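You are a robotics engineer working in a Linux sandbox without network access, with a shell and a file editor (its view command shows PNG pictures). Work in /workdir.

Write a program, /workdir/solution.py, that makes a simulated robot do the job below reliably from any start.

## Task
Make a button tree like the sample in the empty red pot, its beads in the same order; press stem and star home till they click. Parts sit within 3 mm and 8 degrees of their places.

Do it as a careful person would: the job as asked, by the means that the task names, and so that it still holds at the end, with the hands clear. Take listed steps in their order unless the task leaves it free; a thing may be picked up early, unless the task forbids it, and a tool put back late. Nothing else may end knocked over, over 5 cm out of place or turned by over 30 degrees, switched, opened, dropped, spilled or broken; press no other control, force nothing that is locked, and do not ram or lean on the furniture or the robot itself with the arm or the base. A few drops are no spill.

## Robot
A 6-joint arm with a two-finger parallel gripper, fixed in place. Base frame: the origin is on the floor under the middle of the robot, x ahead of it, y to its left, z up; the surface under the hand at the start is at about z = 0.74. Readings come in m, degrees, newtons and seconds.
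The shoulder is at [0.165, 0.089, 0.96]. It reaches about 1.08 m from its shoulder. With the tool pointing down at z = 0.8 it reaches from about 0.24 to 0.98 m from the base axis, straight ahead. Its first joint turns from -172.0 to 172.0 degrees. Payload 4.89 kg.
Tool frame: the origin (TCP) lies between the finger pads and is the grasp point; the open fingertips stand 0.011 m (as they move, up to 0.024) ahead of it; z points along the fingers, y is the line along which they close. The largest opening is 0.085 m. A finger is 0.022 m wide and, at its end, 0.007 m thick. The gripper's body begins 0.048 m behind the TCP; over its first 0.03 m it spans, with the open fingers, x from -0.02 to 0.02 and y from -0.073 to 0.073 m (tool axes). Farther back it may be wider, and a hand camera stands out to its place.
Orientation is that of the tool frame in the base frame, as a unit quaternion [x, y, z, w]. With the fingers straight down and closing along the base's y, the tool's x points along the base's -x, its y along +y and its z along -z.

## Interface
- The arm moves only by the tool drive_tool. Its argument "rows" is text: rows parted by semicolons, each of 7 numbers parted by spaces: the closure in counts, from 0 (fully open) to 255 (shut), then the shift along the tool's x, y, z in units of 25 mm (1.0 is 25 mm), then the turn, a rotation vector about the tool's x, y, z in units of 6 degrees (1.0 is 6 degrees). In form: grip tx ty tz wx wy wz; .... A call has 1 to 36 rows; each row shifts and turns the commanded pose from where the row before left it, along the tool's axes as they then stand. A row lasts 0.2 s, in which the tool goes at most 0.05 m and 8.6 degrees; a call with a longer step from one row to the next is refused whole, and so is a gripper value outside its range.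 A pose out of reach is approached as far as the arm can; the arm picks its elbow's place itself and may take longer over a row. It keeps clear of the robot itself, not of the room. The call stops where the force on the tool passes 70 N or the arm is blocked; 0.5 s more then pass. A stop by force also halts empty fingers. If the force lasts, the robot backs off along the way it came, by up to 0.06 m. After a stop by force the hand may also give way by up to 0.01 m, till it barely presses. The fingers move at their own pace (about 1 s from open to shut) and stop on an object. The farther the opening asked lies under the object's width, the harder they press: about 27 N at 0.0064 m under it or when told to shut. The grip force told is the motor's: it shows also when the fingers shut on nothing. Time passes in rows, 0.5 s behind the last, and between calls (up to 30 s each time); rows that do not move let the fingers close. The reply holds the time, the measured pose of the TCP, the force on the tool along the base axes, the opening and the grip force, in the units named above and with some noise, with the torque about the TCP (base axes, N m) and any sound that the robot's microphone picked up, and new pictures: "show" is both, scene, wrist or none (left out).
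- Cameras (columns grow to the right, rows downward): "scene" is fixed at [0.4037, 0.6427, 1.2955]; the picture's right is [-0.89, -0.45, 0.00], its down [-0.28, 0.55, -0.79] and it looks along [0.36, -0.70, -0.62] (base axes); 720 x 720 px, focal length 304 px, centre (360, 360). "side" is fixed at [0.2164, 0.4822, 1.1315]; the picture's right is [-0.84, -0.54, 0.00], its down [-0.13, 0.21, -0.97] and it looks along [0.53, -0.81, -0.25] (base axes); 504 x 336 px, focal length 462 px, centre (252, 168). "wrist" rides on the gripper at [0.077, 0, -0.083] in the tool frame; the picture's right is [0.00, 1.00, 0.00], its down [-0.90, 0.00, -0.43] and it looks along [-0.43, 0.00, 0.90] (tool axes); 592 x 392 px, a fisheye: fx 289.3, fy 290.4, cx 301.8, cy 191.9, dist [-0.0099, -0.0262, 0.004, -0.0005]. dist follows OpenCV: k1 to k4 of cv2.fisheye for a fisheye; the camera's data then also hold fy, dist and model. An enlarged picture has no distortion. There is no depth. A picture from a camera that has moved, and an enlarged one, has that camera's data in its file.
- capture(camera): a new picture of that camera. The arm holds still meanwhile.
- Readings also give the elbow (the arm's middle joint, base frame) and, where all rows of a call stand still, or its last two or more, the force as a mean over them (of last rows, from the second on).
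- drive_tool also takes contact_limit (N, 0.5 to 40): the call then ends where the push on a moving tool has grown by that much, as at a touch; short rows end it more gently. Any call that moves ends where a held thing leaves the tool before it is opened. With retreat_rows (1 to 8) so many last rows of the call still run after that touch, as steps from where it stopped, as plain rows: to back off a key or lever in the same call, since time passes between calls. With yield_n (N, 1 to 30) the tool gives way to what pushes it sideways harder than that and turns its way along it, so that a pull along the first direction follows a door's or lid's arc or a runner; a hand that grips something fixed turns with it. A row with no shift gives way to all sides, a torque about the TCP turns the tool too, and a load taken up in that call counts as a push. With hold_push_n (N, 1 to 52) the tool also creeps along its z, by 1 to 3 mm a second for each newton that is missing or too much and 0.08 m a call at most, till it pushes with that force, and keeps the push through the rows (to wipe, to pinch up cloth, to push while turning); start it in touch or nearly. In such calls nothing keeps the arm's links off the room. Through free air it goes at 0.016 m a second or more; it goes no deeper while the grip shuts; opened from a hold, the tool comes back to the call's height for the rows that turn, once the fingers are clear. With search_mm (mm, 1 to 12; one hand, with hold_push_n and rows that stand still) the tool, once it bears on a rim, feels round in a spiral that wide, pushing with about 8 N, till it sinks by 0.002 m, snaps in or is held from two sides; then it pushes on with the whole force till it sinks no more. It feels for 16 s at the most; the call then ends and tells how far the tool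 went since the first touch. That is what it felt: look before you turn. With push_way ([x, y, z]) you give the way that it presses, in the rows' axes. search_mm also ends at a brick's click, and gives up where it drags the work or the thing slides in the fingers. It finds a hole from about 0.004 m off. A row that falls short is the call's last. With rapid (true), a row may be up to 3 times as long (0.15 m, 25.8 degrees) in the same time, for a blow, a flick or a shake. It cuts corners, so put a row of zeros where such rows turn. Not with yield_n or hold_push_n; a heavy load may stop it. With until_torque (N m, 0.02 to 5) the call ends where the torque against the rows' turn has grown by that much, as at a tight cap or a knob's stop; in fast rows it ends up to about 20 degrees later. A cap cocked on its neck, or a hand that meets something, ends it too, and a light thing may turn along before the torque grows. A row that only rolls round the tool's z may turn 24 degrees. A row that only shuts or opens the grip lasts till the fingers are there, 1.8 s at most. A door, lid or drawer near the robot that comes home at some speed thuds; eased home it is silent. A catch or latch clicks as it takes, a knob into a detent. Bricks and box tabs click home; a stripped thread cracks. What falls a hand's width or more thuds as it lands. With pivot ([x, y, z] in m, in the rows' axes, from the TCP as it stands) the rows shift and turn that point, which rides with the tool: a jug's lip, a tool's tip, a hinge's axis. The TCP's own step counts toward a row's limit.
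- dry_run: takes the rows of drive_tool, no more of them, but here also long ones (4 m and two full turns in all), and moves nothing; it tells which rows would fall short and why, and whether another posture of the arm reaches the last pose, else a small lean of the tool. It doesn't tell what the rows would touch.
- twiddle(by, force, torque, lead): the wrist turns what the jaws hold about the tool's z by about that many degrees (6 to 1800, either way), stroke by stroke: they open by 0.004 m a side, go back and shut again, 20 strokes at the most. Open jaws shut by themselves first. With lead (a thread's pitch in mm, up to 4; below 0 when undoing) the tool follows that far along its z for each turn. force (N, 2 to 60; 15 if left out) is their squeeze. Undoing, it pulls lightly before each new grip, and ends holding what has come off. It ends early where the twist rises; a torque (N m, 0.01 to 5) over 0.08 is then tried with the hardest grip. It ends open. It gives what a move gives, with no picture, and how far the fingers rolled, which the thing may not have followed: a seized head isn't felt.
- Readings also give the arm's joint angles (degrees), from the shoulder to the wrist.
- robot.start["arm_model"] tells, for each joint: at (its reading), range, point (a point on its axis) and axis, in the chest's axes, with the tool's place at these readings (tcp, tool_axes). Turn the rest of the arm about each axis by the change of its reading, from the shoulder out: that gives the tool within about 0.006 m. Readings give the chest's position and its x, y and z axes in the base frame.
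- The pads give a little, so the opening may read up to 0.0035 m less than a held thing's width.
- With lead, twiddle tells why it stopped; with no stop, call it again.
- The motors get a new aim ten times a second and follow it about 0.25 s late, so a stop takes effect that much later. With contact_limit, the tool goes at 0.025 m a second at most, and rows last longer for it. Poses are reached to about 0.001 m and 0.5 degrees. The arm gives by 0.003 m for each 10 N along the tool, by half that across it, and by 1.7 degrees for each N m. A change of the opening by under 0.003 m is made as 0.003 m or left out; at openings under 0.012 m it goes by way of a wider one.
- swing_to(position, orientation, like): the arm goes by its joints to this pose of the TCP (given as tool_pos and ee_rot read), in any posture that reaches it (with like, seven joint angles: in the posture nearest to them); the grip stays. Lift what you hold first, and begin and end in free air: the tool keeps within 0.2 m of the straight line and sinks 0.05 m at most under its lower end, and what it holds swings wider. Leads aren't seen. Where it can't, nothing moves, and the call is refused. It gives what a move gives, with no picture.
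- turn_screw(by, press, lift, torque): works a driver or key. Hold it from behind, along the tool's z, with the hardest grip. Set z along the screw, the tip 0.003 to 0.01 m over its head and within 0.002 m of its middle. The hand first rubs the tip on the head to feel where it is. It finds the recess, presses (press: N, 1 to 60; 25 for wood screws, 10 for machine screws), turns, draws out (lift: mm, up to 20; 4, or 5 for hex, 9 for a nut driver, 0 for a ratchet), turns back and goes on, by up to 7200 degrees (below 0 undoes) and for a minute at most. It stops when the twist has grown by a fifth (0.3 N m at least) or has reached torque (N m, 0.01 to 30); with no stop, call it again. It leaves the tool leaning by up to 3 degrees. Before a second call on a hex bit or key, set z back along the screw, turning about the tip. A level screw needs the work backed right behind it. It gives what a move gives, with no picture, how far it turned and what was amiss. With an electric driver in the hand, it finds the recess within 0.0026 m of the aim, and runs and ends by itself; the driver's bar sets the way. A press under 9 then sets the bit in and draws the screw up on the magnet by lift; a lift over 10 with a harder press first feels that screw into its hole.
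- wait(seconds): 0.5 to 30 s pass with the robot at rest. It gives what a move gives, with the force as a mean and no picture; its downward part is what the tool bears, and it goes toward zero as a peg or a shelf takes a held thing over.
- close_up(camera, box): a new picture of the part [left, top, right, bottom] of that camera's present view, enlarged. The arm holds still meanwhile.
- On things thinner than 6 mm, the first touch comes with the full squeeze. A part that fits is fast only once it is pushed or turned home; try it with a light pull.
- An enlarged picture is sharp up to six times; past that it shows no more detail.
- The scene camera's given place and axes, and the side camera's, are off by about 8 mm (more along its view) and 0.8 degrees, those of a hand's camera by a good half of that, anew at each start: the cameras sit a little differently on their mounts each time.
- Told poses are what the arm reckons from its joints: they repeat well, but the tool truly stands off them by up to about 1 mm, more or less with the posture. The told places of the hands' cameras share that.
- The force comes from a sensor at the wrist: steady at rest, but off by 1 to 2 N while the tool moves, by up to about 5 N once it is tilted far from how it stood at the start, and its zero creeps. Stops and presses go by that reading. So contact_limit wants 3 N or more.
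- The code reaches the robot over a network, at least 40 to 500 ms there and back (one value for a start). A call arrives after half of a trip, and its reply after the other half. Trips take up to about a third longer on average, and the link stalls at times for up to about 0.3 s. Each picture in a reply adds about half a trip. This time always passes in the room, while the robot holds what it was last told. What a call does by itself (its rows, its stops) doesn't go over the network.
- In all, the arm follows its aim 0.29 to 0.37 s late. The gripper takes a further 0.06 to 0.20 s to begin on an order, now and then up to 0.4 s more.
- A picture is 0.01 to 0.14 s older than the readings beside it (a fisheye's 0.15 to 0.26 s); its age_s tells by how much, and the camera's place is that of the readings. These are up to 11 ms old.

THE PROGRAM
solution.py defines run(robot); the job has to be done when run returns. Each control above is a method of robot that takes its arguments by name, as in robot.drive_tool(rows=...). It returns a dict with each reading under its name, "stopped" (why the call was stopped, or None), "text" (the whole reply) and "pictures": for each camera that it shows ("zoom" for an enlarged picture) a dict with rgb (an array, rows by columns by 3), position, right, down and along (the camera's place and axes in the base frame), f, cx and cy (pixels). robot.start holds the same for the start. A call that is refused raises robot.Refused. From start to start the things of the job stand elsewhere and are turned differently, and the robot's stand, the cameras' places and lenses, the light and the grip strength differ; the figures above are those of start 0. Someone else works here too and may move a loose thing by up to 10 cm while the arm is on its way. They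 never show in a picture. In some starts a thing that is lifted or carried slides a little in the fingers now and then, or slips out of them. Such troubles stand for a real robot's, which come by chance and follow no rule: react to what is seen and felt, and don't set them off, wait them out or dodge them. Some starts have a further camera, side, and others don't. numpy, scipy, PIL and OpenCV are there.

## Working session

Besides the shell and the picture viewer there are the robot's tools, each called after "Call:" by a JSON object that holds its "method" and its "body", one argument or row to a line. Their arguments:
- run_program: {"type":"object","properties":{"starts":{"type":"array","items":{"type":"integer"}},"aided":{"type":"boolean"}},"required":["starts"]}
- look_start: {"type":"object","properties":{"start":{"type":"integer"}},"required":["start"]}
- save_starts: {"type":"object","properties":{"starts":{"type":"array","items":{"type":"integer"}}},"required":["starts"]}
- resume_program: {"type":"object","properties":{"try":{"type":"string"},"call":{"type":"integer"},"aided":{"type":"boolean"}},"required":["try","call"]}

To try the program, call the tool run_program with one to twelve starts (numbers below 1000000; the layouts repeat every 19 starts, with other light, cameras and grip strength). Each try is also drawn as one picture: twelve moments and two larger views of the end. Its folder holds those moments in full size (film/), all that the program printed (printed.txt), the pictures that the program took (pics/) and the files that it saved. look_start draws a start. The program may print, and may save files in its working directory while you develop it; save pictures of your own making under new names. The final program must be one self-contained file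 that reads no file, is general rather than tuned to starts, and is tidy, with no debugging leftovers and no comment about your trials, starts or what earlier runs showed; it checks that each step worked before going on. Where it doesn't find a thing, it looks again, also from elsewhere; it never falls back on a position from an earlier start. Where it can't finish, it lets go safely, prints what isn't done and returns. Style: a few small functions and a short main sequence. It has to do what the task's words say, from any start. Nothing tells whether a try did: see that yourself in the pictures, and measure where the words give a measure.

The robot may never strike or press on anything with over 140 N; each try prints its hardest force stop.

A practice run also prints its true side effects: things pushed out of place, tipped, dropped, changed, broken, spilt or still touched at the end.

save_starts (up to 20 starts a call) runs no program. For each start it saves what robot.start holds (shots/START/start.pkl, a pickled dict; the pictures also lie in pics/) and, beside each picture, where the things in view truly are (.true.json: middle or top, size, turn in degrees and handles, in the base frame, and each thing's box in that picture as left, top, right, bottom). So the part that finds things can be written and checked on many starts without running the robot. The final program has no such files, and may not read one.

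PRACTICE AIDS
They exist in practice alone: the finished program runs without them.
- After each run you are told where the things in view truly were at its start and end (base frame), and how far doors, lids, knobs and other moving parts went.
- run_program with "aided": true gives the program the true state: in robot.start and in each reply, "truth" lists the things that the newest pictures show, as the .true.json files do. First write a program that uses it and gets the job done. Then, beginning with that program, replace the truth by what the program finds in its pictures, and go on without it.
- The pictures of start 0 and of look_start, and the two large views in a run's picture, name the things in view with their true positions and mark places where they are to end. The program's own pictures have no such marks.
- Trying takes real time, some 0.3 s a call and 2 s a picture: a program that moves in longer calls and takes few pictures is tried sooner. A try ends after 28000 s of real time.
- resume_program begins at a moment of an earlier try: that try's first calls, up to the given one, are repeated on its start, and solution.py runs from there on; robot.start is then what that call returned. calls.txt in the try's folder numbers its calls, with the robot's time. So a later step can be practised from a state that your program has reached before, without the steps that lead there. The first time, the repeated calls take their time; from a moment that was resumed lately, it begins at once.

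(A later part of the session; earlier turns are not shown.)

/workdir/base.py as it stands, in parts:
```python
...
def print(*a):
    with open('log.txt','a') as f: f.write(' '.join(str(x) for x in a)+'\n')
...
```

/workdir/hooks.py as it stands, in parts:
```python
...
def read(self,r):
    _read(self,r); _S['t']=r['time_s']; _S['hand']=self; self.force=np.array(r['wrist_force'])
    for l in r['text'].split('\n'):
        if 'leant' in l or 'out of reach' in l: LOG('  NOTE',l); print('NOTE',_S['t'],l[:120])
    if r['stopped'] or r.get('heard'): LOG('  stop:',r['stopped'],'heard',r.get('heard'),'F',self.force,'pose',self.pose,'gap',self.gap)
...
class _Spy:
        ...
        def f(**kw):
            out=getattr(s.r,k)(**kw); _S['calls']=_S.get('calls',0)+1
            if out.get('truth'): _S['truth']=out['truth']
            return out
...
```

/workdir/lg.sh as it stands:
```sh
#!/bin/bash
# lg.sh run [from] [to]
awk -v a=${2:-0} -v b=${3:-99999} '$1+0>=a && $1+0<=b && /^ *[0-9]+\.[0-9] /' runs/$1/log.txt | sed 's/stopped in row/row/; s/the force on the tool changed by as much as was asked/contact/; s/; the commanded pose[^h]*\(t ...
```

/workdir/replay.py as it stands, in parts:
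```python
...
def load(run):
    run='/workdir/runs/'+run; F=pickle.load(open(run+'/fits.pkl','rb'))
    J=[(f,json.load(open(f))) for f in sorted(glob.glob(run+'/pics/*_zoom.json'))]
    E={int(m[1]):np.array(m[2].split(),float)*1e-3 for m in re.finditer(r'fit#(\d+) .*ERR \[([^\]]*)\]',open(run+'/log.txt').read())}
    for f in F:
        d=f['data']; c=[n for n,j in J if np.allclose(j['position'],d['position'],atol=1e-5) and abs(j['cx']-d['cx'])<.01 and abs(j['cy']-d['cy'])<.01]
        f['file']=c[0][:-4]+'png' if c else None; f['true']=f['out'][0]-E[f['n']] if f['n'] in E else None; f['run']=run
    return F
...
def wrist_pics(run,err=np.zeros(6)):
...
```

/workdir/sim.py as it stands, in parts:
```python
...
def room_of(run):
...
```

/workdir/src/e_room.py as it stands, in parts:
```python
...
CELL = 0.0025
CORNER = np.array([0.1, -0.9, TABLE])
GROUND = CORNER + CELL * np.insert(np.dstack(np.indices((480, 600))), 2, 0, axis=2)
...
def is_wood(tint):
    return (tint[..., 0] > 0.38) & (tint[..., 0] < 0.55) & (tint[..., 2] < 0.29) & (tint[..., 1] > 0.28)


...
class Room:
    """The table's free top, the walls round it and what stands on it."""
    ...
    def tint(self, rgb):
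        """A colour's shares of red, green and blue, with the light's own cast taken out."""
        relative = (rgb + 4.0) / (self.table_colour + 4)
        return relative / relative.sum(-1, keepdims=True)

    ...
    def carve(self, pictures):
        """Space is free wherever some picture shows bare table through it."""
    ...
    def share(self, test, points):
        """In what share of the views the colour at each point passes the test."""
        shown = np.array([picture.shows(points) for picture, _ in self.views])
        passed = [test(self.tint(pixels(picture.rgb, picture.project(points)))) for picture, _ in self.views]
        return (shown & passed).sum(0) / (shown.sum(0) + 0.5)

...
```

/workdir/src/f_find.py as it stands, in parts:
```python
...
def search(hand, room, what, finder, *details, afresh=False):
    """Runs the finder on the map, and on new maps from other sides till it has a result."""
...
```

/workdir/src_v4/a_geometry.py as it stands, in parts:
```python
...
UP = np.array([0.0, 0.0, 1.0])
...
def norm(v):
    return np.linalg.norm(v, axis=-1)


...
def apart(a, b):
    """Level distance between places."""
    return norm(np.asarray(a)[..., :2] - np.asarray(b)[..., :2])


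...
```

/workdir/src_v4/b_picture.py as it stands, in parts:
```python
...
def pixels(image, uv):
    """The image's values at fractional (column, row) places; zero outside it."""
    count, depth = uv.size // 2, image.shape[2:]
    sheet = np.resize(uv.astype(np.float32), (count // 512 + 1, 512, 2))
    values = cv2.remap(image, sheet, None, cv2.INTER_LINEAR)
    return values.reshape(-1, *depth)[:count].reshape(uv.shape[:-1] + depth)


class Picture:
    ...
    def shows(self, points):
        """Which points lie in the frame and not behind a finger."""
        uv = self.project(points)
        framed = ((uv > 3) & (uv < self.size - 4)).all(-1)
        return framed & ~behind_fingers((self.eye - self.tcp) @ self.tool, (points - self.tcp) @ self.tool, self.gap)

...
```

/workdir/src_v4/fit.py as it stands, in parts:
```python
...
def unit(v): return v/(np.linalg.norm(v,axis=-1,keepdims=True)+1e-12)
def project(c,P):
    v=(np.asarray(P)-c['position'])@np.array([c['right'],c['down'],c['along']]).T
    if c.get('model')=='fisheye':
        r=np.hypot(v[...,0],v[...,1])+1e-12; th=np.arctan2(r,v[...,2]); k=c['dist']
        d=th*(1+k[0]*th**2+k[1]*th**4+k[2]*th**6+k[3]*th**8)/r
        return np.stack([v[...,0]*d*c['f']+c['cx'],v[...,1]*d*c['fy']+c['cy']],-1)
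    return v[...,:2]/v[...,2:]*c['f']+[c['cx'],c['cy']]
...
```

Call:
{"method": "run_program", "body": {
  "starts": [7,3,118,10,100,101],
  "aided": true
}}

```text
start 7: the program ran to its end; ended at 1793 s after 851 calls; force stops 0; side effects: none; picture: runs/031_start7/film.png
truly, at the start (base frame, m): empty tree pot middle [0.801, -0.179, 0.763], turned -87.0 degrees; trunk reel middle [0.904, -0.092, 0.753], turned -116.0 degrees; largest tree button middle [0.816, -0.313, 0.745], turned 6.0 degrees; barrel bead middle [0.748, -0.017, 0.748], turned -111.0 degrees; large tree button middle [0.658, -0.222, 0.745], turned -179.0 degrees; barrel bead middle [0.576, -0.12, 0.748], turned 43.0 degrees; medium tree button middle [0.544, -0.306, 0.745], turned 86.0 degrees; barrel bead middle [0.732, -0.098, 0.748], turned 147.0 degrees; small tree button middle [0.939, -0.245, 0.744], turned 2.0 degrees; barrel bead middle [0.873, -0.041, 0.748], turned 79.0 degrees; smallest tree button middle [0.799, -0.056, 0.744], turned 89.0 degrees; barrel bead middle [0.881, -0.181, 0.748], turned -80.0 degrees; tree stem middle [0.762, -0.424, 0.839], turned -116.0 degrees; tree star middle [0.716, -0.4, 0.786], turned -116.0 degrees
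truly, at the end (base frame, m): empty tree pot middle [0.801, -0.179, 0.763], turned -87.0 degrees; trunk reel middle [0.8, -0.179, 0.799], turned -131.0 degrees; largest tree button middle [0.801, -0.179, 0.816], turned 8.0 degrees; barrel bead middle [0.8, -0.179, 0.829], turned -117.0 degrees; large tree button middle [0.801, -0.179, 0.841], turned -179.0 degrees; barrel bead middle [0.801, -0.179, 0.854], turned 33.0 degrees; medium tree button middle [0.8, -0.179, 0.866], turned 85.0 degrees; barrel bead middle [0.801, -0.179, 0.878], turned 145.0 degrees; small tree button middle [0.801, -0.179, 0.891], turned -128.0 degrees; barrel bead middle [0.801, -0.18, 0.903], turned -11.0 degrees; smallest tree button middle [0.801, -0.179, 0.916], turned 89.0 degrees; barrel bead middle [0.801, -0.179, 0.928], turned -41.0 degrees; tree stem middle [0.801, -0.179, 0.855], turned -55.0 degrees; tree star middle [0.801, -0.18, 0.96], turned 180.0 degrees
Once more: the stem slipped out.
Once more: the arm was held up (None).
Once more: the arm was held up (None).
Once more: the star slipped out.
Once more: the pot is not where it was.
Once more: the pot is not where it was.
Once more: the pot is not where it was.
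Once more: the pot is not where it was.
Once more: the pot is not where it was.
Once more: the pot is not where it was.
Once more: the pot is not where it was.
Once more: the pot is not where it was.
Once more: the pot is not where it was.
Once more: the pot is not where it was.
Once more: the pot is not where it was.
Once more: the pot is not where it was.
Once more: the pot is not where it was.
Once more: the pot is not where it was.
Once more: the pot is not where it was.
Once more: the pot is not where it was.
Once more: the pot is not where it was.
Once more: the pot is not where it was.
Once more: the pot is not where it was.
Once more: the pot is not where it was.
Once more: the pot is not where it was.
Once more: the pot is not where it was.
The tree is not done, as the star could not be put on. 12 of its 13 pieces are on.

start 3: the program ran to its end; ended at 426 s after 178 calls; force stops 0; side effects: none; picture: runs/031_start3/film.png
truly, at the start (base frame, m): empty tree pot middle [0.439, -0.058, 0.763], turned 116.0 degrees; trunk reel middle [0.862, -0.042, 0.753], turned -17.0 degrees; largest tree button middle [0.81, -0.352, 0.745], turned -46.0 degrees; barrel bead middle [0.739, -0.247, 0.748], turned 100.0 degrees; large tree button middle [0.681, -0.135, 0.745], turned -29.0 degrees; barrel bead middle [0.524, -0.415, 0.748], turned 72.0 degrees; medium tree button middle [0.865, -0.117, 0.745], turned -30.0 degrees; barrel bead middle [0.635, -0.203, 0.748], turned -125.0 degrees; small tree button middle [0.561, -0.366, 0.744], turned 77.0 degrees; barrel bead middle [0.533, -0.105, 0.748], turned 50.0 degrees; smallest tree button middle [0.69, -0.447, 0.744], turned 35.0 degrees; barrel bead middle [0.611, -0.073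, 0.748], turned 64.0 degrees; tree stem middle [0.687, -0.324, 0.839], turned -64.0 degrees; tree star middle [0.64, -0.347, 0.786], turned -64.0 degrees; long spacer middle [0.55, 0.247, 0.762], turned -90.0 degrees; large turntable middle [0.61, 0.118, 0.757], turned -65.0 degrees
truly, at the end (base frame, m): empty tree pot middle [0.439, -0.058, 0.763], turned 116.0 degrees; trunk reel middle [0.862, -0.042, 0.753], turned -17.0 degrees; largest tree button middle [0.81, -0.352, 0.745], turned -46.0 degrees; barrel bead middle [0.739, -0.247, 0.748], turned 100.0 degrees; large tree button middle [0.681, -0.135, 0.745], turned -29.0 degrees; barrel bead middle [0.524, -0.415, 0.748], turned 72.0 degrees; medium tree button middle [0.865, -0.117, 0.745], turned -30.0 degrees; barrel bead middle [0.635, -0.203, 0.748], turned -125.0 degrees; small tree button middle [0.561, -0.366, 0.744], turned 77.0 degrees; barrel bead middle [0.533, -0.105, 0.748], turned 50.0 degrees; smallest tree button middle [0.69, -0.447, 0.744], turned 35.0 degrees; barrel bead middle [0.611, -0.073, 0.748], turned 64.0 degrees; tree stem middle [0.514, -0.033, 0.777], turned -76.0 degrees; tree star middle [0.64, -0.347, 0.786], turned -65.0 degrees
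Once more: the stem slipped out.
NOTE 425.1 out of reach, approached as far as the arm can: row 8 (row 8: the arm would meet the robot's body; short by 0.006 m and 
Looking again: the arm was held up (None).
The tree is not done, as the stem cannot be found. 0 of its 13 pieces are on.
NOTE 426.2 out of reach, approached as far as the arm can: row 1 (row 1: the arm would meet the robot's body; short by 0.028 m and 
The hand stays where it is: the arm was held up (None).

start 118: the program ran to its end; ended at 841 s after 322 calls; force stops 0; side effects: none; picture: runs/031_start118/film.png
truly, at the start (base frame, m): empty tree pot middle [0.634, -0.036, 0.763], turned -30.0 degrees; trunk reel middle [0.795, -0.175, 0.753], turned 132.0 degrees; largest tree button middle [0.4, -0.123, 0.745], turned -119.0 degrees; barrel bead middle [0.64, 0.054, 0.748], turned 76.0 degrees; large tree button middle [0.493, 0.045, 0.745], turned 34.0 degrees; barrel bead middle [0.693, -0.128, 0.748], turned 80.0 degrees; medium tree button middle [0.772, -0.006, 0.745], turned 94.0 degrees; barrel bead middle [0.51, -0.044, 0.748], turned 152.0 degrees; small tree button middle [0.726, -0.189, 0.744], turned -58.0 degrees; barrel bead middle [0.832, 0.022, 0.748], turned 22.0 degrees; smallest tree button middle [0.888, -0.352, 0.744], turned 24.0 degrees; barrel bead middle [0.846, 0.096, 0.748], turned -7.0 degrees; tree stem middle [0.732, -0.26, 0.839], turned -78.0 degrees; tree star middle [0.681, -0.27, 0.786], turned -78.0 degrees; long spacer middle [0.55, 0.347, 0.762], turned -90.0 degrees; large turntable middle [0.61, 0.218, 0.757], turned -65.0 degrees
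truly, at the end (base frame, m): empty tree pot middle [0.634, -0.036, 0.763], turned -30.0 degrees; trunk reel middle [0.635, -0.036, 0.799], turned 135.0 degrees; largest tree button middle [0.635, -0.036, 0.816], turned -112.0 degrees; barrel bead middle [0.634, -0.036, 0.829], turned 21.0 degrees; large tree button middle [0.634, -0.036, 0.841], turned 35.0 degrees; barrel bead middle [0.634, -0.036, 0.853], turned 80.0 degrees; medium tree button middle [0.635, -0.036, 0.866], turned 103.0 degrees; barrel bead middle [0.635, -0.036, 0.878], turned 154.0 degrees; small tree button middle [0.635, -0.035, 0.891], turned 1.0 degrees; barrel bead middle [0.634, -0.035, 0.903], turned 21.0 degrees; smallest tree button middle [0.635, -0.036, 0.916], turned 103.0 degrees; barrel bead middle [0.634, -0.035, 0.928], turned -6.0 degrees; tree stem middle [0.634, -0.036, 0.855], turned -48.0 degrees; tree star middle [0.634, -0.035, 0.958], turned 0.0 degrees
The tree is done.

start 10: the program ran to its end; ended at 621 s after 245 calls; force stops 0; side effects: none; picture: runs/031_start10/film.png
truly, at the start (base frame, m): empty tree pot middle [0.839, -0.208, 0.763], turned 5.0 degrees; trunk reel middle [0.807, -0.079, 0.753], turned -35.0 degrees; largest tree button middle [0.737, -0.278, 0.745], turned -107.0 degrees; barrel bead middle [0.521, -0.147, 0.748], turned 155.0 degrees; large tree button middle [0.622, -0.273, 0.745], turned 73.0 degrees; barrel bead middle [0.76, -0.011, 0.748], turned -108.0 degrees; medium tree button middle [0.659, -0.045, 0.745], turned -172.0 degrees; barrel bead middle [0.675, -0.121, 0.748], turned 152.0 degrees; small tree button middle [0.596, -0.389, 0.744], turned 158.0 degrees; barrel bead middle [0.564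, -0.205, 0.748], turned -58.0 degrees; smallest tree button middle [0.962, -0.409, 0.744], turned -96.0 degrees; barrel bead middle [0.965, -0.108, 0.748], turned -44.0 degrees; tree stem middle [0.749, -0.4, 0.839], turned -86.0 degrees; tree star middle [0.698, -0.403, 0.786], turned -86.0 degrees; large turntable middle [0.71, 0.118, 0.757], turned -65.0 degrees; stem holder middle [0.724, -0.402, 0.757], turned -86.0 degrees
truly, at the end (base frame, m): empty tree pot middle [0.839, -0.208, 0.763], turned 5.0 degrees; trunk reel middle [0.807, -0.079, 0.753], turned -35.0 degrees; largest tree button middle [0.737, -0.278, 0.745], turned -107.0 degrees; barrel bead middle [0.521, -0.147, 0.748], turned 155.0 degrees; large tree button middle [0.622, -0.273, 0.745], turned 73.0 degrees; barrel bead middle [0.76, -0.011, 0.748], turned -108.0 degrees; medium tree button middle [0.659, -0.045, 0.745], turned -172.0 degrees; barrel bead middle [0.675, -0.121, 0.748], turned 152.0 degrees; small tree button middle [0.596, -0.389, 0.744], turned 158.0 degrees; barrel bead middle [0.564, -0.205, 0.748], turned -58.0 degrees; smallest tree button middle [0.962, -0.409, 0.744], turned -96.0 degrees; barrel bead middle [0.965, -0.108, 0.748], turned -44.0 degrees; tree stem middle [0.84, -0.203, 0.865], turned -41.0 degrees; tree star middle [0.698, -0.403, 0.786], turned -86.0 degrees
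Once more: the stem slipped out.
NOTE 294.3 out of reach, approached as far as the arm can: row 8 (row 8: the arm would meet the robot's body; short by 0.003 m and 
Looking again: the arm was held up (None).
Once more: the stem is not where it was.
NOTE 615.1 out of reach, approached as far as the arm can: row 7 (row 7: the arm would meet the robot's body; short by 0.006 m and 
Looking again: the arm was held up (None).
The tree is not done, as the stem cannot be found. 0 of its 13 pieces are on.

start 100: the program ran to its end; ended at 390 s after 146 calls; force stops 0; side effects: none; picture: runs/031_start100/film.png
truly, at the start (base frame, m): empty tree pot middle [0.804, -0.139, 0.763], turned -11.0 degrees; trunk reel middle [0.602, -0.156, 0.753], turned 129.0 degrees; largest tree button middle [0.46, -0.359, 0.745], turned 19.0 degrees; barrel bead middle [0.527, -0.102, 0.748], turned -7.0 degrees; large tree button middle [0.56, -0.322, 0.745], turned -170.0 degrees; barrel bead middle [0.647, -0.533, 0.748], turned -120.0 degrees; medium tree button middle [0.71, -0.27, 0.745], turned -125.0 degrees; barrel bead middle [0.796, -0.323, 0.748], turned -36.0 degrees; small tree button middle [0.369, -0.343, 0.744], turned -71.0 degrees; barrel bead middle [0.514, -0.198, 0.748], turned -52.0 degrees; smallest tree button middle [0.69, -0.483, 0.744], turned -92.0 degrees; barrel bead middle [0.63, -0.322, 0.748], turned -132.0 degrees; tree stem middle [0.816, -0.445, 0.839], turned -107.0 degrees; tree star middle [0.766, -0.429, 0.786], turned -107.0 degrees; stem holder middle [0.791, -0.437, 0.757], turned -107.0 degrees
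truly, at the end (base frame, m): empty tree pot middle [0.804, -0.139, 0.763], turned -11.0 degrees; trunk reel middle [0.602, -0.156, 0.753], turned 129.0 degrees; largest tree button middle [0.46, -0.359, 0.745], turned 19.0 degrees; barrel bead middle [0.527, -0.102, 0.748], turned -7.0 degrees; large tree button middle [0.56, -0.322, 0.745], turned -170.0 degrees; barrel bead middle [0.647, -0.533, 0.748], turned -120.0 degrees; medium tree button middle [0.71, -0.27, 0.745], turned -125.0 degrees; barrel bead middle [0.796, -0.323, 0.748], turned -36.0 degrees; small tree button middle [0.369, -0.343, 0.744], turned -71.0 degrees; barrel bead middle [0.514, -0.198, 0.748], turned -52.0 degrees; smallest tree button middle [0.69, -0.483, 0.744], turned -92.0 degrees; barrel bead middle [0.63, -0.322, 0.748], turned -132.0 degrees; tree stem middle [0.811, -0.134, 0.871], turned -116.0 degrees; tree star middle [0.766, -0.429, 0.786], turned -107.0 degrees; long spacer middle [0.55, 0.147, 0.762], turned -90.0 degrees; large turntable middle [0.61, 0.018, 0.757], turned -65.0 degrees
Once more: the stem slipped out.
NOTE 293.2 out of reach, approached as far as the arm can: row 15 (row 15: the arm would meet the robot's body; short by 0.004 m an
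Looking again: the arm was held up (None).
The tree is not done, as the stem lies where the hand has no room. 0 of its 13 pieces are on.

start 101: the program ran to its end; ended at 1924 s after 896 calls; force stops 0; side effects: none; picture: runs/031_start101/film.png
truly, at the start (base frame, m): empty tree pot middle [0.691, -0.168, 0.763], turned 13.0 degrees; trunk reel middle [0.501, -0.257, 0.753], turned -16.0 degrees; largest tree button middle [0.373, -0.396, 0.745], turned 164.0 degrees; barrel bead middle [0.814, -0.103, 0.748], turned -10.0 degrees; large tree button middle [0.771, -0.284, 0.745], turned 177.0 degrees; barrel bead middle [0.67, -0.056, 0.748], turned -147.0 degrees; medium tree button middle [0.847, -0.335, 0.745], turned -152.0 degrees; barrel bead middle [0.554, -0.079, 0.748], turned 149.0 degrees; small tree button middle [0.627, -0.294, 0.744], turned 65.0 degrees; barrel bead middle [0.524, -0.176, 0.748], turned 10.0 degrees; smallest tree button middle [0.444, -0.255, 0.744], turned 151.0 degrees; barrel bead middle [0.614, -0.348, 0.748], turned 68.0 degrees; tree stem middle [0.704, -0.449, 0.839], turned -111.0 degrees; tree star middle [0.656, -0.43, 0.786], turned -111.0 degrees; stem holder middle [0.68, -0.439, 0.757], turned -111.0 degrees
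truly, at the end (base frame, m): empty tree pot middle [0.691, -0.168, 0.763], turned 13.0 degrees; trunk reel middle [0.691, -0.168, 0.799], turned -20.0 degrees; largest tree button middle [0.69, -0.168, 0.816], turned 164.0 degrees; barrel bead middle [0.69, -0.169, 0.829], turned 19.0 degrees; large tree button middle [0.69, -0.169, 0.841], turned 174.0 degrees; barrel bead middle [0.69, -0.169, 0.854], turned -160.0 degrees; medium tree button middle [0.69, -0.169, 0.866], turned -152.0 degrees; barrel bead middle [0.689, -0.169, 0.878], turned 149.0 degrees; small tree button middle [0.689, -0.169, 0.891], turned 21.0 degrees; barrel bead middle [0.689, -0.169, 0.903], turned 8.0 degrees; smallest tree button middle [0.689, -0.169, 0.916], turned 150.0 degrees; barrel bead middle [0.689, -0.169, 0.928], turned 75.0 degrees; tree stem middle [0.69, -0.169, 0.855], turned -65.0 degrees; tree star middle [0.689, -0.169, 0.958], turned 122.0 degrees
Once more: the stem slipped out.
Once more: the reel slipped out.
Once more: the bead is not where it was.
Once more: the star slipped out.
Once more: the star slipped out.
Once more: the pot is not where it was.
Once more: the pot is not where it was.
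Once more: the pot is not where it was.
Once more: the pot is not where it was.
Once more: the pot is not where it was.
Once more: the pot is not where it was.
Once more: the pot is not where it was.
Once more: the pot is not where it was.
Once more: the pot is not where it was.
Once more: the pot is not where it was.
Once more: the pot is not where it was.
Once more: the pot is not where it was.
Once more: the pot is not where it was.
Once more: the pot is not where it was.
Once more: the pot is not where it was.
Once more: the pot is not where it was.
Once more: the pot is not where it was.
Once more: the pot is not where it was.
Once more: the pot is not where it was.
The tree is not done, as the star could not be put on. 12 of its 13 pieces are on.
```

```bash
cd /workdir && for s in 7 3 10 100; do echo == $s; grep -B2 -A1 "NOTE\|held up" runs/031_start$s/log.txt | grep -v "Failed\|^--" | sed 's/out of reach, approached as far as the arm can//' | cut -c1-190 | head -14; done; echo; T=$(grep -m1 INJECT runs/031_start7/log.txt | awk '{print $1}');  ./lg.sh 031_start7 $T 260 | cut -c1-150 | head -30
```

```text
== 7
 207.0 look_at_top 0.2 0.0 call 88
 207.0 go [ 0.8063 -0.1807  0.8989  0.     10.    ] call 88
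 212.4 sits_on ('stem', array([ 0.7627, -0.426 ,  0.839 ])) -0.47681385242603014 call 89
 212.4 go [ 0.7769 -0.1807  1.0585  0.     25.    ] call 89
 215.8 sits_on ('stem', array([ 0.7627, -0.426 ,  0.839 ])) 0.38538512548445775 call 90
== 3
 421.7   fit#141 STEM m=0.36 at [ 0.1393 -0.2524  0.7422] moved [39.3  5.1 -1.8] ax [57.3  1. ] ERR [-374.7 -219.4  -34.8] tilt 112
 421.7 go [ 0.0218 -0.2515  0.9528  0.     25.    ] call 176
 425.1   NOTE : row 8 (row 8: the arm would meet the robot's body; short by 0.006 m and 3.0 degrees)
 425.1 withdraw call 177
 425.1 go [ 0.5   0.    1.18  0.   15.  ] call 177
 426.2   NOTE : row 1 (row 1: the arm would meet the robot's body; short by 0.028 m and 0.0 degrees)
 426.2 END cpu 60 calls 178
== 10
 290.8   fit#109 STEM m=0.09 at [ 0.2183 -0.3399  0.7459] moved [-16.7  -9.9   1.9] ax [50.6 26.8] ERR [-625.7 -129.9 -119.1] tilt 3
 290.8 go [  0.1106  -0.3189   0.9636 -30.      20.    ] call 116
 294.3   NOTE : row 8 (row 8: the arm would meet the robot's body; short by 0.003 m and 1.0 degrees)
 294.3 survey -40.0 call 117
 611.8   fit#175 STEM m=0.59 at [ 0.1468 -0.4419  0.7404] moved [ 46.8 -24.4  -3.6] ax [57.3 -0.3] ERR [-693.2 -238.9 -124.6] tilt 3
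 611.8 go [  0.046   -0.4052   0.9506 -20.      25.    ] call 243
 615.1   NOTE : row 7 (row 7: the arm would meet the robot's body; short by 0.006 m and 4.0 degrees)
== 100
 281.7   fit#104 STEM m=0.32 at [0.1577 0.0374 0.7443] moved [-4.8 -0.1  0.3] ax [-0.  57.3] ERR [-653.3  171.4 -126.7] tilt 6
 281.7 go [ 0.0951 -0.071   0.9443 60.     30.    ] call 111
 293.2   NOTE : row 15 (row 15: the arm would meet the robot's body; short by 0.004 m and 4.0 degrees)
 293.2 survey -40.0 call 113

 192.2 -> foot off [-0.7 0.6 0.1] F [ 0.4 0.8 -0.1]
 192.2 lower [ 0.8006 -0.1807 0.774 ] 0.001 call 77
 192.2 INJECT drop at row 5 of 19 stem
 197.8 !!! lower Failed: the stem slipped out
 197.8 !!! start_on Failed: the stem slipped out
 197.8 !!! put_on Failed: the stem slipped out
 197.8 sits_on ('stem', ([ 0.7627, -0.426 , 0.839 ])) 0.37124707845771754 call 80
 197.8 go [ 0.7769 -0.1807 1.0585 0. 25. ] call 80
 201.3 fit#83 STEM m=0.05 at [ 0.8022 -0.1855 0.857 ] moved [ 1.6 -4.8 2. ] ax [0. 0.] ERR [ 5.2 2.5 -14. ] tilt 6
 201.3 fit#84 STEM m=0.08 at [ 0.8031 -0.1823 0.8648] moved [ 2.5 -1.6 2.8] ax [0. 0.] ERR [ 6.1 5.7 -6.2] tilt 6
 201.3 fit#85 STEM m=0.08 at [ 0.8007 -0.1823 0.8676] moved [ 0.1 -1.6 -1.4] ax [0. 0.] ERR [ 3.7 5.7 -3.4] tilt 6
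 201.3 -> NOT ON
 201.3 sits_on ('stem', ([ 0.7627, -0.426 , 0.839 ])) 49.726603641085035 call 84
 201.3 go [ 0.7854 -0.1989 1.0585 50. 25. ] call 84
 207.0 fit#86 STEM m=0.16 at [ 0.7993 -0.1835 0.8516] moved [-1.3 -2.8 -3.4] ax [0. 0.] ERR [ 2.3 4.5 -19.4] tilt 6
 207.0 fit#87 STEM m=0.11 at [ 0.799 -0.1841 0.8572] moved [-1.6 -3.4 -4.8] ax [0. 0.] ERR [ 2. 3.9 -13.8] tilt 6
 207.0 fit#88 STEM m=0.11 at [ 0.7966 -0.1868 0.8613] moved [-4. -6.1 -7.7] ax [0. 0.] ERR [-0.4 1.2 -9.7] tilt 6
 207.0 -> NOT ON
 207.0 look_at_top 0.2 0.0 call 88
 207.0 go [ 0.8063 -0.1807 0.8989 0. 10. ] call 88
 212.4 !!! go Failed: the arm was held up (None)
 212.4 !!! look_at_top Failed: the arm was held up (None)
 212.4 sits_on ('stem', ([ 0.7627, -0.426 , 0.839 ])) -0.47681385242603014 call 89
 212.4 go [ 0.7769 -0.1807 1.0585 0. 25. ] call 89
 215.8 !!! go Failed: the arm was held up (None)
 215.8 !!! sits_on Failed: the arm was held up (None)
 215.8 sits_on ('stem', ([ 0.7627, -0.426 , 0.839 ])) 0.38538512548445775 call 90
 215.8 go [ 0.7801 -0.1925 1.0585 30. 25. ] call 90
 221.1 fit#89 STEM m=0.44 at [ 0.8021 -0.184 0.8561] moved [ 1.4 -3.3 1.1] ax [0. 0.] ERR [ 2.1 -3. -1.9] tilt 1
 221.1 press_from_top ('stem', ([ 0.8006, -0.1807, 0.855 ])) call 92
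```

```bash
cd /workdir && for s in 3 10 100; do echo == $s; T=$(grep -m1 INJECT runs/031_start$s/log.txt | awk '{print $1}');  ./lg.sh 031_start$s $T 400 | grep -v " go \[" | cut -c1-150 | awk '!/fit#.*STAR/' | head -24; done
```

```text
== 3
 201.7 -> foot off [-0.7 -0.3 -0.1] F [-0.1 0.1 0.3]
 201.7 lower [ 0.4395 -0.0606 0.774 ] 0.001 call 79
 201.7 INJECT drop at row 6 of 18 stem
 207.2 !!! lower Failed: the stem slipped out
 207.2 !!! start_on Failed: the stem slipped out
 207.2 !!! put_on Failed: the stem slipped out
 207.2 sits_on ('stem', ([ 0.6871, -0.3272, 0.839 ])) 0.3430741075051531 call 82
 210.9 fit#88 STEM m=0.10 at [ 0.4411 -0.0619 0.856 ] moved [ 1.5 -1.3 1. ] ax [0. 0.] ERR [-72.9 -28.9 79. ] tilt 112
 210.9 fit#89 STEM m=0.10 at [ 0.4381 -0.0621 0.8604] moved [-1.4 -1.5 -1.6] ax [0. 0.] ERR [-75.9 -29.1 83.4] tilt 112
 210.9 fit#90 STEM m=0.05 at [ 0.4384 -0.0609 0.8684] moved [-1.1 -0.4 -0.6] ax [0. 0.] ERR [-75.6 -27.9 91.4] tilt 112
 210.9 -> NOT ON
 210.9 sits_on ('stem', ([ 0.6871, -0.3272, 0.839 ])) 50.0 call 86
 216.7 fit#91 STEM m=0.04 at [ 0.4372 -0.0589 0.854 ] moved [-2.3 1.7 -1. ] ax [0. 0.] ERR [-76.8 -25.9 77. ] tilt 112
 216.7 fit#92 STEM m=0.10 at [ 0.4411 -0.0612 0.8669] moved [ 1.5 -0.6 4.9] ax [0. 0.] ERR [-72.9 -28.2 89.9] tilt 112
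 216.7 fit#93 STEM m=0.13 at [ 0.4366 -0.0573 0.8734] moved [-2.9 3.3 4.4] ax [0. 0.] ERR [-77.4 -24.3 96.4] tilt 112
 216.7 -> NOT ON
 216.7 look_at_top 0.2 0.0 call 90
 222.1 fit#94 POT m=0.80 at [ 0.4394 -0.0605 0.763 ] moved [-0.1 0. 0. ] ax [0. 0.] ERR [ 0.4 -2.5 0. ] tilt 0
 222.1 find_again ('stem', ([ 0.6871, -0.3272, 0.839 ])) call 92
 222.1 survey 0.0 call 92
 246.6 -> [ 0.2405 -0.4995] [1.0415 0.604 ] [ 0.7259 -0.1425 0.74 ]
 257.1 fit#101 STEM m=0.14 at [ 0.5966 -0.3727 0.839 ] moved [ 3.6 -0.7 0. ] ax [0. 0.] ERR [ 82.6 -339.7 62. ] tilt 112
 260.5 fit#102 STEM m=0.07 at [ 0.7026 -0.3232 0.839 ] moved [15.3 4.9 0. ] ax [0. 0.] ERR [ 188.6 -290.2 62. ] tilt 112
 260.5 find_fallen_stem call 110
== 10
 195.3 fit#86 POT m=0.59 at [ 0.8383 -0.2079 0.763 ] moved [-0.2 -0. 0. ] ax [0. 0.] ERR [-0.7 0.1 0. ] tilt 0
 195.3 INJECT drop at row 5 of 9 stem
 202.2 !!! go Failed: the stem slipped out
 202.2 !!! start_on Failed: the stem slipped out
 202.2 !!! put_on Failed: the stem slipped out
 202.2 sits_on ('stem', ([ 0.7489, -0.3995, 0.839 ])) 0.20894515593113347 call 78
 205.5 fit#87 STEM m=0.10 at [ 0.8392 -0.2073 0.8552] moved [0.8 0.6 0.2] ax [0. 0.] ERR [ -3.8 11.7 -15.8] tilt 8
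 205.5 fit#88 STEM m=0.07 at [ 0.8366 -0.2067 0.8591] moved [-1.7 1.3 -2.9] ax [0. 0.] ERR [ -6.4 12.3 -11.9] tilt 8
 205.5 fit#89 STEM m=0.08 at [ 0.8388 -0.2077 0.8734] moved [0.5 0.2 4.4] ax [0. 0.] ERR [-4.2 11.3 2.4] tilt 8
 205.5 -> NOT ON
 205.5 sits_on ('stem', ([ 0.7489, -0.3995, 0.839 ])) 50.136490239315165 call 82
 211.4 fit#90 STEM m=0.02 at [ 0.839 -0.2082 0.8546] moved [ 0.7 -0.3 -0.4] ax [0. 0.] ERR [ -4. 10.8 -16.4] tilt 8
 211.4 fit#91 STEM m=0.01 at [ 0.837 -0.2077 0.8602] moved [-1.3 0.2 -1.8] ax [0. 0.] ERR [ -6. 11.3 -10.8] tilt 8
 211.4 fit#92 STEM m=0.02 at [ 0.8382 -0.2077 0.8688] moved [-0.2 0.2 -0.2] ax [0. 0.] ERR [-4.8 11.3 -2.2] tilt 8
 211.4 -> NOT ON
 211.4 look_at_top 0.2 0.0 call 86
 216.9 fit#93 POT m=0.57 at [ 0.8384 -0.2078 0.763 ] moved [0.1 0.1 0. ] ax [0. 0.] ERR [-0.6 0.2 0. ] tilt 0
 216.9 find_again ('stem', ([ 0.7489, -0.3995, 0.839 ])) call 88
 216.9 survey 0.0 call 88
 243.5 -> [ 0.338 -0.497] [1.139 0.604] [ 0.8387 -0.21 0.74 ]
 254.1 fit#100 STEM m=0.12 at [ 0.6453 -0.4079 0.839 ] moved [ 0.4 -0.4 0. ] ax [0. 0.] ERR [-198.7 -197.9 -26. ] tilt 3
 257.6 fit#101 STEM m=0.04 at [ 0.7507 -0.4038 0.839 ] moved [ 2. -3.9 0. ] ax [0. 0.] ERR [ -93.3 -193.8 -26. ] tilt 3
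 257.6 find_fallen_stem call 106
 266.3 fit#102 STEM m=0.36 at [0.2426 0.2093 0.7459] moved [-2.4 -3.2 1.9] ax [-57.3 0.2] ERR [-601.4 419.3 -119.1] tilt 3
== 100
 207.2 fit#87 STEM m=0.71 at [ 0.8027 -0.1389 0.9038] moved [0.2 0.9 0. ] ax [-0.2 0.3] ERR [-0.3 0.1 -0.2] tilt 0
 207.2 INJECT drop at row 4 of 5 stem
 211.4 lower [ 0.8029 -0.1388 0.789 ] 0.003 call 79
 215.1 !!! lower Failed: the stem slipped out
 215.1 !!! start_on Failed: the stem slipped out
 215.1 !!! put_on Failed: the stem slipped out
 215.1 sits_on ('stem', ([ 0.8146, -0.4443, 0.839 ])) 0.1247873899313829 call 81
 218.4 fit#88 STEM m=0.15 at [ 0.8014 -0.1327 0.8547] moved [-1.5 6.1 -0.3] ax [0. 0.] ERR [ 1.4 -0.7 -16.3] tilt 5
 218.4 fit#89 STEM m=0.08 at [ 0.8016 -0.1337 0.8612] moved [-1.3 5.1 -0.8] ax [0. 0.] ERR [ 1.6 -1.7 -9.8] tilt 5
 218.4 fit#90 STEM m=0.07 at [ 0.8032 -0.1389 0.8696] moved [ 0.3 -0.1 0.6] ax [0. 0.] ERR [ 3.2 -6.9 -1.4] tilt 5
 218.4 -> NOT ON
 218.4 sits_on ('stem', ([ 0.8146, -0.4443, 0.839 ])) 49.83853069625808 call 85
 224.9 fit#91 STEM m=0.17 at [ 0.7925 -0.1354 0.852 ] moved [-10.4 3.4 -3. ] ax [0. 0.] ERR [ -7.5 -3.4 -19. ] tilt 5
 224.9 fit#92 STEM m=0.21 at [ 0.7941 -0.1328 0.8585] moved [-8.8 6. -3.5] ax [0. 0.] ERR [ -5.9 -0.8 -12.5] tilt 5
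 224.9 fit#93 STEM m=0.19 at [ 0.7924 -0.1335 0.8667] moved [-10.5 5.3 -2.3] ax [0. 0.] ERR [-7.6 -1.5 -4.3] tilt 5
 224.9 -> NOT ON
 224.9 look_at_top 0.2 0.0 call 89
 230.7 fit#94 POT m=0.68 at [ 0.8032 -0.1387 0.763 ] moved [0.3 0.2 0. ] ax [0. 0.] ERR [-0.8 0.3 0. ] tilt 0
 230.7 find_again ('stem', ([ 0.8146, -0.4443, 0.839 ])) call 91
 230.7 survey 0.0 call 91
 257.7 -> [ 0.238 -0.5945] [1.0365 0.604 ] [ 0.5725 -0.18 0.74 ]
 269.3 fit#101 STEM m=0.14 at [ 0.7194 -0.4144 0.839 ] moved [ 4.1 -1.3 0. ] ax [0. 0.] ERR [ -91.6 -280.4 -32. ] tilt 6
 273.0 fit#102 STEM m=0.04 at [ 0.8091 -0.446 0.839 ] moved [-5.5 -2.1 0. ] ax [0. 0.] ERR [ -1.9 -312. -32. ] tilt 6
 273.0 find_fallen_stem call 109
```

```bash
cd /workdir && grep -l "find_fallen_stem" runs/*/log.txt | tr '\n' ' '; cat > /tmp/st3.py <<'EOF'
import sys; sys.path.insert(0,'/workdir')
from sim import *
def survey_room(run,k=0):
    log=open(f'/workdir/runs/{run}/log.txt').read()
    err=np.array(re.findall(r'-> \[([^\]]*)\] \[[^\]]*0.763 *\]',log)[0].split(),float)*1e-3
    W=wrist_pics(run,err); room=Room(W[1]); n=5+(run>"030")
    room.carve(W[2+n*(k+1):2+n*(k+2)]); return room
def wooden_lines(room):
    on_table = ((GROUND[..., :2] > room.low + 0.01) & (GROUND[..., :2] < room.high - 0.01)).all(-1)
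    wood = np.zeros(on_table.shape + (28,), np.float32)
    wood[on_table] = np.transpose([room.share(is_wood, GROUND[on_table] + CELL * k * UP) for k in range(28)])
    thin = wood - 2 * ndimage.gaussian_filter(wood, 4)
    cells = np.random.default_rng(0).permutation(np.argwhere(thin > 0.3))
    print(len(cells)); cells=cells[:1500]
    lengths = CELL * norm(cells[:, None] - cells)
    ends = cells[np.argwhere(np.triu((lengths > 0.1) & (lengths < 0.19)))]
    lines = np.linspace(ends[:, 0], ends[:, 1], 30).round().astype(int)
    scores = (thin[tuple(lines.T)] - 0.15).mean(1) * norm(ends[:, 1] - ends[:, 0])
    middles = CORNER + CELL * ends.mean(1)
    for _ in range(3):
        best = np.argmax(scores)
        yield middles[best], unit(ends[best, 1] - ends[best, 0]), scores[best], CELL*norm(ends[best, 1] - ends[best, 0])
        scores[apart(middles, middles[best]) < 0.1] = -1e9
if __name__=='__main__':
  for run in sys.argv[1:]:
    room=survey_room(run); t=time.time()
    print(run)
    for l in wooden_lines(room): print('  ',l)
    print(time.time()-t)
    F=load(run); log=open(f'/workdir/runs/{run}/log.txt').read(); m=re.search(r'find_fallen_stem.*?fit#(\d+).*?tilt (\d+)',log,re.S); f=F[int(m[1])-1]; print('  true',f['true'],m[2])
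EOF
python3 /tmp/st3.py 031_start3 030_start9
```

```text
runs/013_start8/log.txt runs/022_start18/log.txt runs/028_start7/log.txt runs/028_start9/log.txt runs/030_start9/log.txt runs/031_start10/log.txt runs/031_start100/log.txt runs/031_start101/log.txt runs/031_start3/log.txt 031_start3
3975
   (array([0.2525, 0.3463, 0.785 ]), array([ 0.    , -0.9285,  0.3714]), np.float64(13.2054170189386), np.float64(0.12116620816052635))
   (array([0.2525, 0.5   , 0.7975]), array([ 0.    ,  0.9939, -0.1104]), np.float64(9.8055296950124), np.float64(0.18110770276274835))
   (array([ 0.5138, -0.0375,  0.7762]), array([ 0.8841,  0.3087, -0.3508]), np.float64(8.817083575634022), np.float64(0.17815021751319868))
7.139641284942627
  true [ 0.514 -0.033  0.777] 112
030_start9
6063
   (array([1.03  , 0.4113, 0.77  ]), array([ 0.4656,  0.7217, -0.5122]), np.float64(12.812293441616568), np.float64(0.10738365797457265))
   (array([ 0.3   , -0.18  ,  0.7875]), array([ 0.    ,  0.9892, -0.1465]), np.float64(10.521654442501362), np.float64(0.13647344063956182))
   (array([ 0.395 , -0.2987,  0.7425]), array([-0.9   ,  0.4359,  0.    ]), np.float64(6.07264139695412), np.float64(0.17778146697561029))
7.276046276092529
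  true [ 0.4   -0.292  0.744] 90
```

```bash
cd /workdir && cat > /tmp/st3.py <<'EOF'
import sys; sys.path.insert(0,'/workdir')
from sim import *
def survey_room(run,k=0):
    log=open(f'/workdir/runs/{run}/log.txt').read()
    err=np.array(re.findall(r'-> \[([^\]]*)\] \[[^\]]*0.763 *\]',log)[0].split(),float)*1e-3
    W=wrist_pics(run,err); room=Room(W[1]); n=5+(run>"030")
    room.carve(W[2+n*(k+1):2+n*(k+2)]); return room
def wooden_lines(room):
    ground = GROUND[((GROUND[..., :2] > room.low) & (GROUND[..., :2] < room.high)).all(-1)]
    space = (ground[:, None] + np.arange(0, 0.07, CELL)[:, None] * UP).reshape(-1, 3)
    masks = [(picture, ndimage.white_tophat(is_wood(room.tint(picture.rgb)).astype(np.float32), 11)) for picture, _ in room.views]
    cv2.imwrite('/workdir/v/th.png',np.vstack([np.hstack([m*255 for _,m in masks[i:i+2]]) for i in (0,2)]))
    def votes(points):
        return sum(pixels(mask, picture.project(points)) for picture, mask in masks)
    v=votes(space)
    spots = space[np.argsort(-v)[:5000:5]]
    print(np.sort(v)[[-1,-1000,-5000]])
    lengths = norm(spots[:, None] - spots)
    ends = spots[np.argwhere(np.triu((lengths > 0.1) & (lengths < 0.19)))]
    scores = (votes(np.linspace(ends[:, 0], ends[:, 1], 20)) - 1.5).mean(0) * norm(ends[:, 1] - ends[:, 0])
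    for _ in range(3):
        a,b = ends[np.argmax(scores)]
        yield (a+b)/2, unit(b-a), scores.max(), norm(b-a)
        scores[apart(ends.mean(1), (a+b)/2) < 0.1] = -1e9
if __name__=='__main__':
  for run in sys.argv[1:]:
    room=survey_room(run); t=time.time()
    print(run)
    for l in wooden_lines(room): print('  ',l[0].round(3),l[1].round(2),'%.3f %.3f'%l[2:])
    print(time.time()-t)
    F=load(run); log=open(f'/workdir/runs/{run}/log.txt').read(); m=re.search(r'find_fallen_stem.*?fit#(\d+).*?tilt (\d+)',log,re.S); f=F[int(m[1])-1]; print('  true',f['true'],m[2])
EOF
python3 /tmp/st3.py 028_start7 028_start9 031_start101 031_start3 030_start9
```

```text
028_start7
[5.     5.     4.2432]
   [ 0.88  -0.235  0.746] [-0.99 -0.14  0.07] 0.591 0.182
   [0.8   0.116 0.745] [ 0.7   0.71 -0.03] 0.153 0.179
   [0.894 0.198 0.756] [-0.82 -0.56 -0.09] 0.059 0.186
2.6920769214630127
  true [ 0.882 -0.232  0.744] 90
028_start9
[5.     5.     4.7246]
   [0.778 0.391 0.77 ] [-0.05 -0.84  0.54] 0.286 0.110
   [0.915 0.149 0.778] [-0.14  0.94 -0.32] 0.241 0.141
   [0.775 0.051 0.744] [ 0.99 -0.15 -0.05] 0.185 0.152
3.0333898067474365
  true [ 0.425 -0.24   0.744] 90
031_start101
[6.     6.     5.7188]
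   [ 0.624 -0.216  0.747] [ 0.45 -0.89  0.  ] 0.768 0.171
   [0.551 0.255 0.749] [ 0.05  0.99 -0.09] 0.378 0.146
   [0.722 0.393 0.764] [ 0.1   0.9  -0.42] 0.310 0.100
3.654860258102417
  true [ 0.625 -0.215  0.744] 90
031_start3
[6. 6. 5.]
   [0.554 0.304 0.752] [-0.09 -0.98  0.17] 0.305 0.145
   [0.73  0.452 0.742] [ 0.89 -0.46  0.03] 0.186 0.152
   [0.865 0.194 0.769] [-0.08 -0.99 -0.1 ] 0.181 0.129
3.137878894805908
  true [ 0.514 -0.033  0.777] 112
030_start9
[6.     5.8916 5.    ]
   [0.774 0.396 0.766] [ 0.17  0.85 -0.51] 0.378 0.104
   [0.592 0.251 0.748] [ 0.04 -1.    0.04] 0.237 0.138
   [0.915 0.149 0.778] [ 0.15 -0.93  0.33] 0.221 0.137
3.1239099502563477
  true [ 0.4   -0.292  0.744] 90[ WARN:0@1.108] global loadsave.cpp:1063 imwrite_ Unsupported depth image for selected encoder is fallbacked to CV_8U.
```

View /workdir/v/th.png

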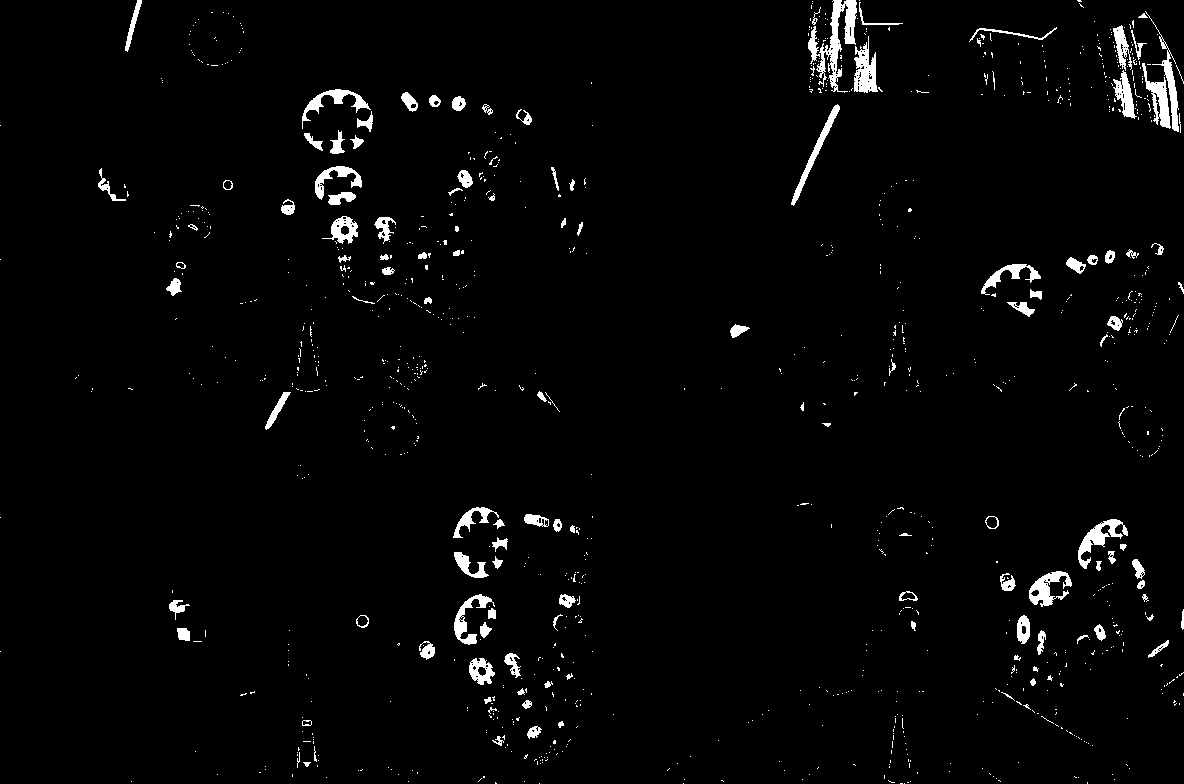

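```bash
cd /workdir && cat > /tmp/st3.py <<'EOF'
import sys; sys.path.insert(0,'/workdir')
from sim import *
def survey_room(run,k=0):
    log=open(f'/workdir/runs/{run}/log.txt').read()
    err=np.array(re.findall(r'-> \[([^\]]*)\] \[[^\]]*0.763 *\]',log)[0].split(),float)*1e-3
    W=wrist_pics(run,err); room=room_of(run)[0]; n=5+(run>"030")
    room.carve(W[2+n*(k+1):2+n*(k+2)]); return room
def wooden_lines(room):
    masks = [(picture, ndimage.white_tophat(np.float32(is_wood(room.tint(picture.rgb))), 11)) for picture, _ in room.views]
    def share(points):
        shown = np.array([picture.shows(points) for picture, _ in masks])
        return (shown * [pixels(mask, picture.project(points)) for picture, mask in masks]).sum(0) / (shown.sum(0) + 1)
    on_table = ((GROUND[..., :2] > room.low) & (GROUND[..., :2] < room.high)).all(-1)
    ground = GROUND[on_table & ~ndimage.binary_dilation(room.clutter, iterations=6)]
    space = (ground[:, None] + np.arange(0, 0.07, CELL)[:, None] * UP).reshape(-1, 3)
    v=share(space)
    spots = np.random.default_rng(0).permutation(space[v>0.6])[:1000]
    print((v>.6).sum())
    lengths = norm(spots[:, None] - spots)
    ends = spots[np.argwhere(np.triu((lengths > 0.1) & (lengths < 0.19)))]
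    scores = (share(np.linspace(ends[:, 0], ends[:, 1], 20)) - 0.4).mean(0) * norm(ends[:, 1] - ends[:, 0])
    for _ in range(3):
        a,b = ends[np.argmax(scores)]
        yield (a+b)/2, unit(b-a), scores.max(), norm(b-a)
        scores[apart(ends.mean(1), (a+b)/2) < 0.1] = -1e9
if __name__=='__main__':
  for run in sys.argv[1:]:
    room=survey_room(run); t=time.time()
    print(run)
    for l in wooden_lines(room): print('  ',l[0].round(3),l[1].round(2),'%.3f %.3f'%l[2:])
    print(time.time()-t)
    F=load(run); log=open(f'/workdir/runs/{run}/log.txt').read(); m=re.search(r'find_fallen_stem.*?fit#(\d+).*?tilt (\d+)',log,re.S); f=F[int(m[1])-1]; print('  true',f['true'],m[2])
EOF
python3 /tmp/st3.py 028_start7 028_start9 031_start101 031_start3 030_start9
```

```text
028_start7
2056
   [ 0.88  -0.234  0.749] [-0.99 -0.12  0.1 ] 0.068 0.182
   [0.732 0.402 0.788] [ 0.97 -0.11  0.22] -0.039 0.181
   [ 0.748 -0.326  0.775] [-0.45 -0.84  0.29] -0.043 0.187
5.871276378631592
  true [ 0.882 -0.232  0.744] 90
028_start9
2645
   [ 0.448 -0.268  0.758] [ 0.52 -0.83 -0.22] 0.039 0.115
   [ 0.454 -0.195  0.764] [0.42 0.84 0.35] -1000000000.000 0.137
   [ 0.454 -0.195  0.764] [0.42 0.84 0.35] -1000000000.000 0.137
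4.4258551597595215
  true [ 0.425 -0.24   0.744] 90
031_start101
5682
   [ 0.624 -0.22   0.745] [ 0.44 -0.9  -0.03] 0.078 0.178
   [0.249 0.52  0.776] [-0.08  0.93 -0.36] 0.033 0.161
   [ 0.508 -0.22   0.749] [-0.23 -0.97 -0.02] -0.012 0.108
9.487565517425537
  true [ 0.625 -0.215  0.744] 90
031_start3
2317
   [0.249 0.531 0.78 ] [-0.11  0.83 -0.54] 0.028 0.111
   [0.25  0.339 0.786] [ 0.09 -0.9   0.42] 0.003 0.113
   [0.545 0.312 0.774] [ 0.    1.   -0.01] -0.002 0.185
5.775161266326904
  true [ 0.514 -0.033  0.777] 112
030_start9
2365
   [ 0.435 -0.31   0.751] [ 0.82 -0.53 -0.22] 0.038 0.104
   [0.292 0.42  0.761] [ 0.   -0.99 -0.11] -0.034 0.161
   [ 0.439 -0.21   0.778] [-0.51 -0.85 -0.09] -0.054 0.170
5.941191911697388
  true [ 0.4   -0.292  0.744] 90
```

```bash
cd /workdir && cat > /tmp/st4.py <<'EOF'
import sys; sys.path.insert(0,'/tmp')
from st3 import *
room=survey_room('031_start3')
ims=[]
P=np.array([0.514,-0.033,0.777])+np.linspace(-.09,.09,10)[:,None]*np.array([0.8841,0.3087,-0.3508])
for p,_ in room.views:
    m=ndimage.white_tophat(np.float32(is_wood(room.tint(p.rgb))), 11)
    uv=p.project(P); print(p.shows(P)*1,pixels(m,uv).round(1))
    c=uv.mean(0).astype(int); im=np.pad(np.dstack([p.rgb[...,::-1],m*255]),((200,200),(200,200),(0,0)))[c[1]+100:c[1]+300,c[0]+100:c[0]+300].astype(np.uint8)
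    if im.shape[:2]==(200,200): ims.append(np.vstack([im[...,:3],im[...,[3,3,3]]]))
cv2.imwrite('/workdir/v/th.png',np.hstack(ims))
print(pixels(np.float32(ndimage.binary_dilation(room.clutter, iterations=6)),((P-CORNER)/CELL)[:,1::-1]))
EOF
python3 /tmp/st4.py
```

```text
[1 1 1 1 1 1 1 1 1 1] [0.2 0.  0.  1.  1.  0.9 1.  1.  1.  0.1]
[1 1 1 1 1 1 1 1 1 1] [0.  0.1 0.  0.  0.  0.  0.  0.  0.  0. ]
[1 1 1 1 1 1 1 1 1 1] [0.  0.1 0.1 0.5 0.4 1.  1.  1.  1.  0. ]
[0 0 0 0 0 0 0 0 0 0] [0. 0. 0. 0. 0. 0. 0. 0. 0. 0.]
[0 0 0 0 0 0 0 0 0 0] [0. 0. 0. 0. 0. 0. 0. 0. 0. 0.]
[1 1 1 1 1 1 1 1 1 1] [0.  0.  0.1 0.7 1.  1.  1.  1.  1.  0. ]
[0. 0. 0. 0. 0. 0. 0. 0. 0. 0.]
```

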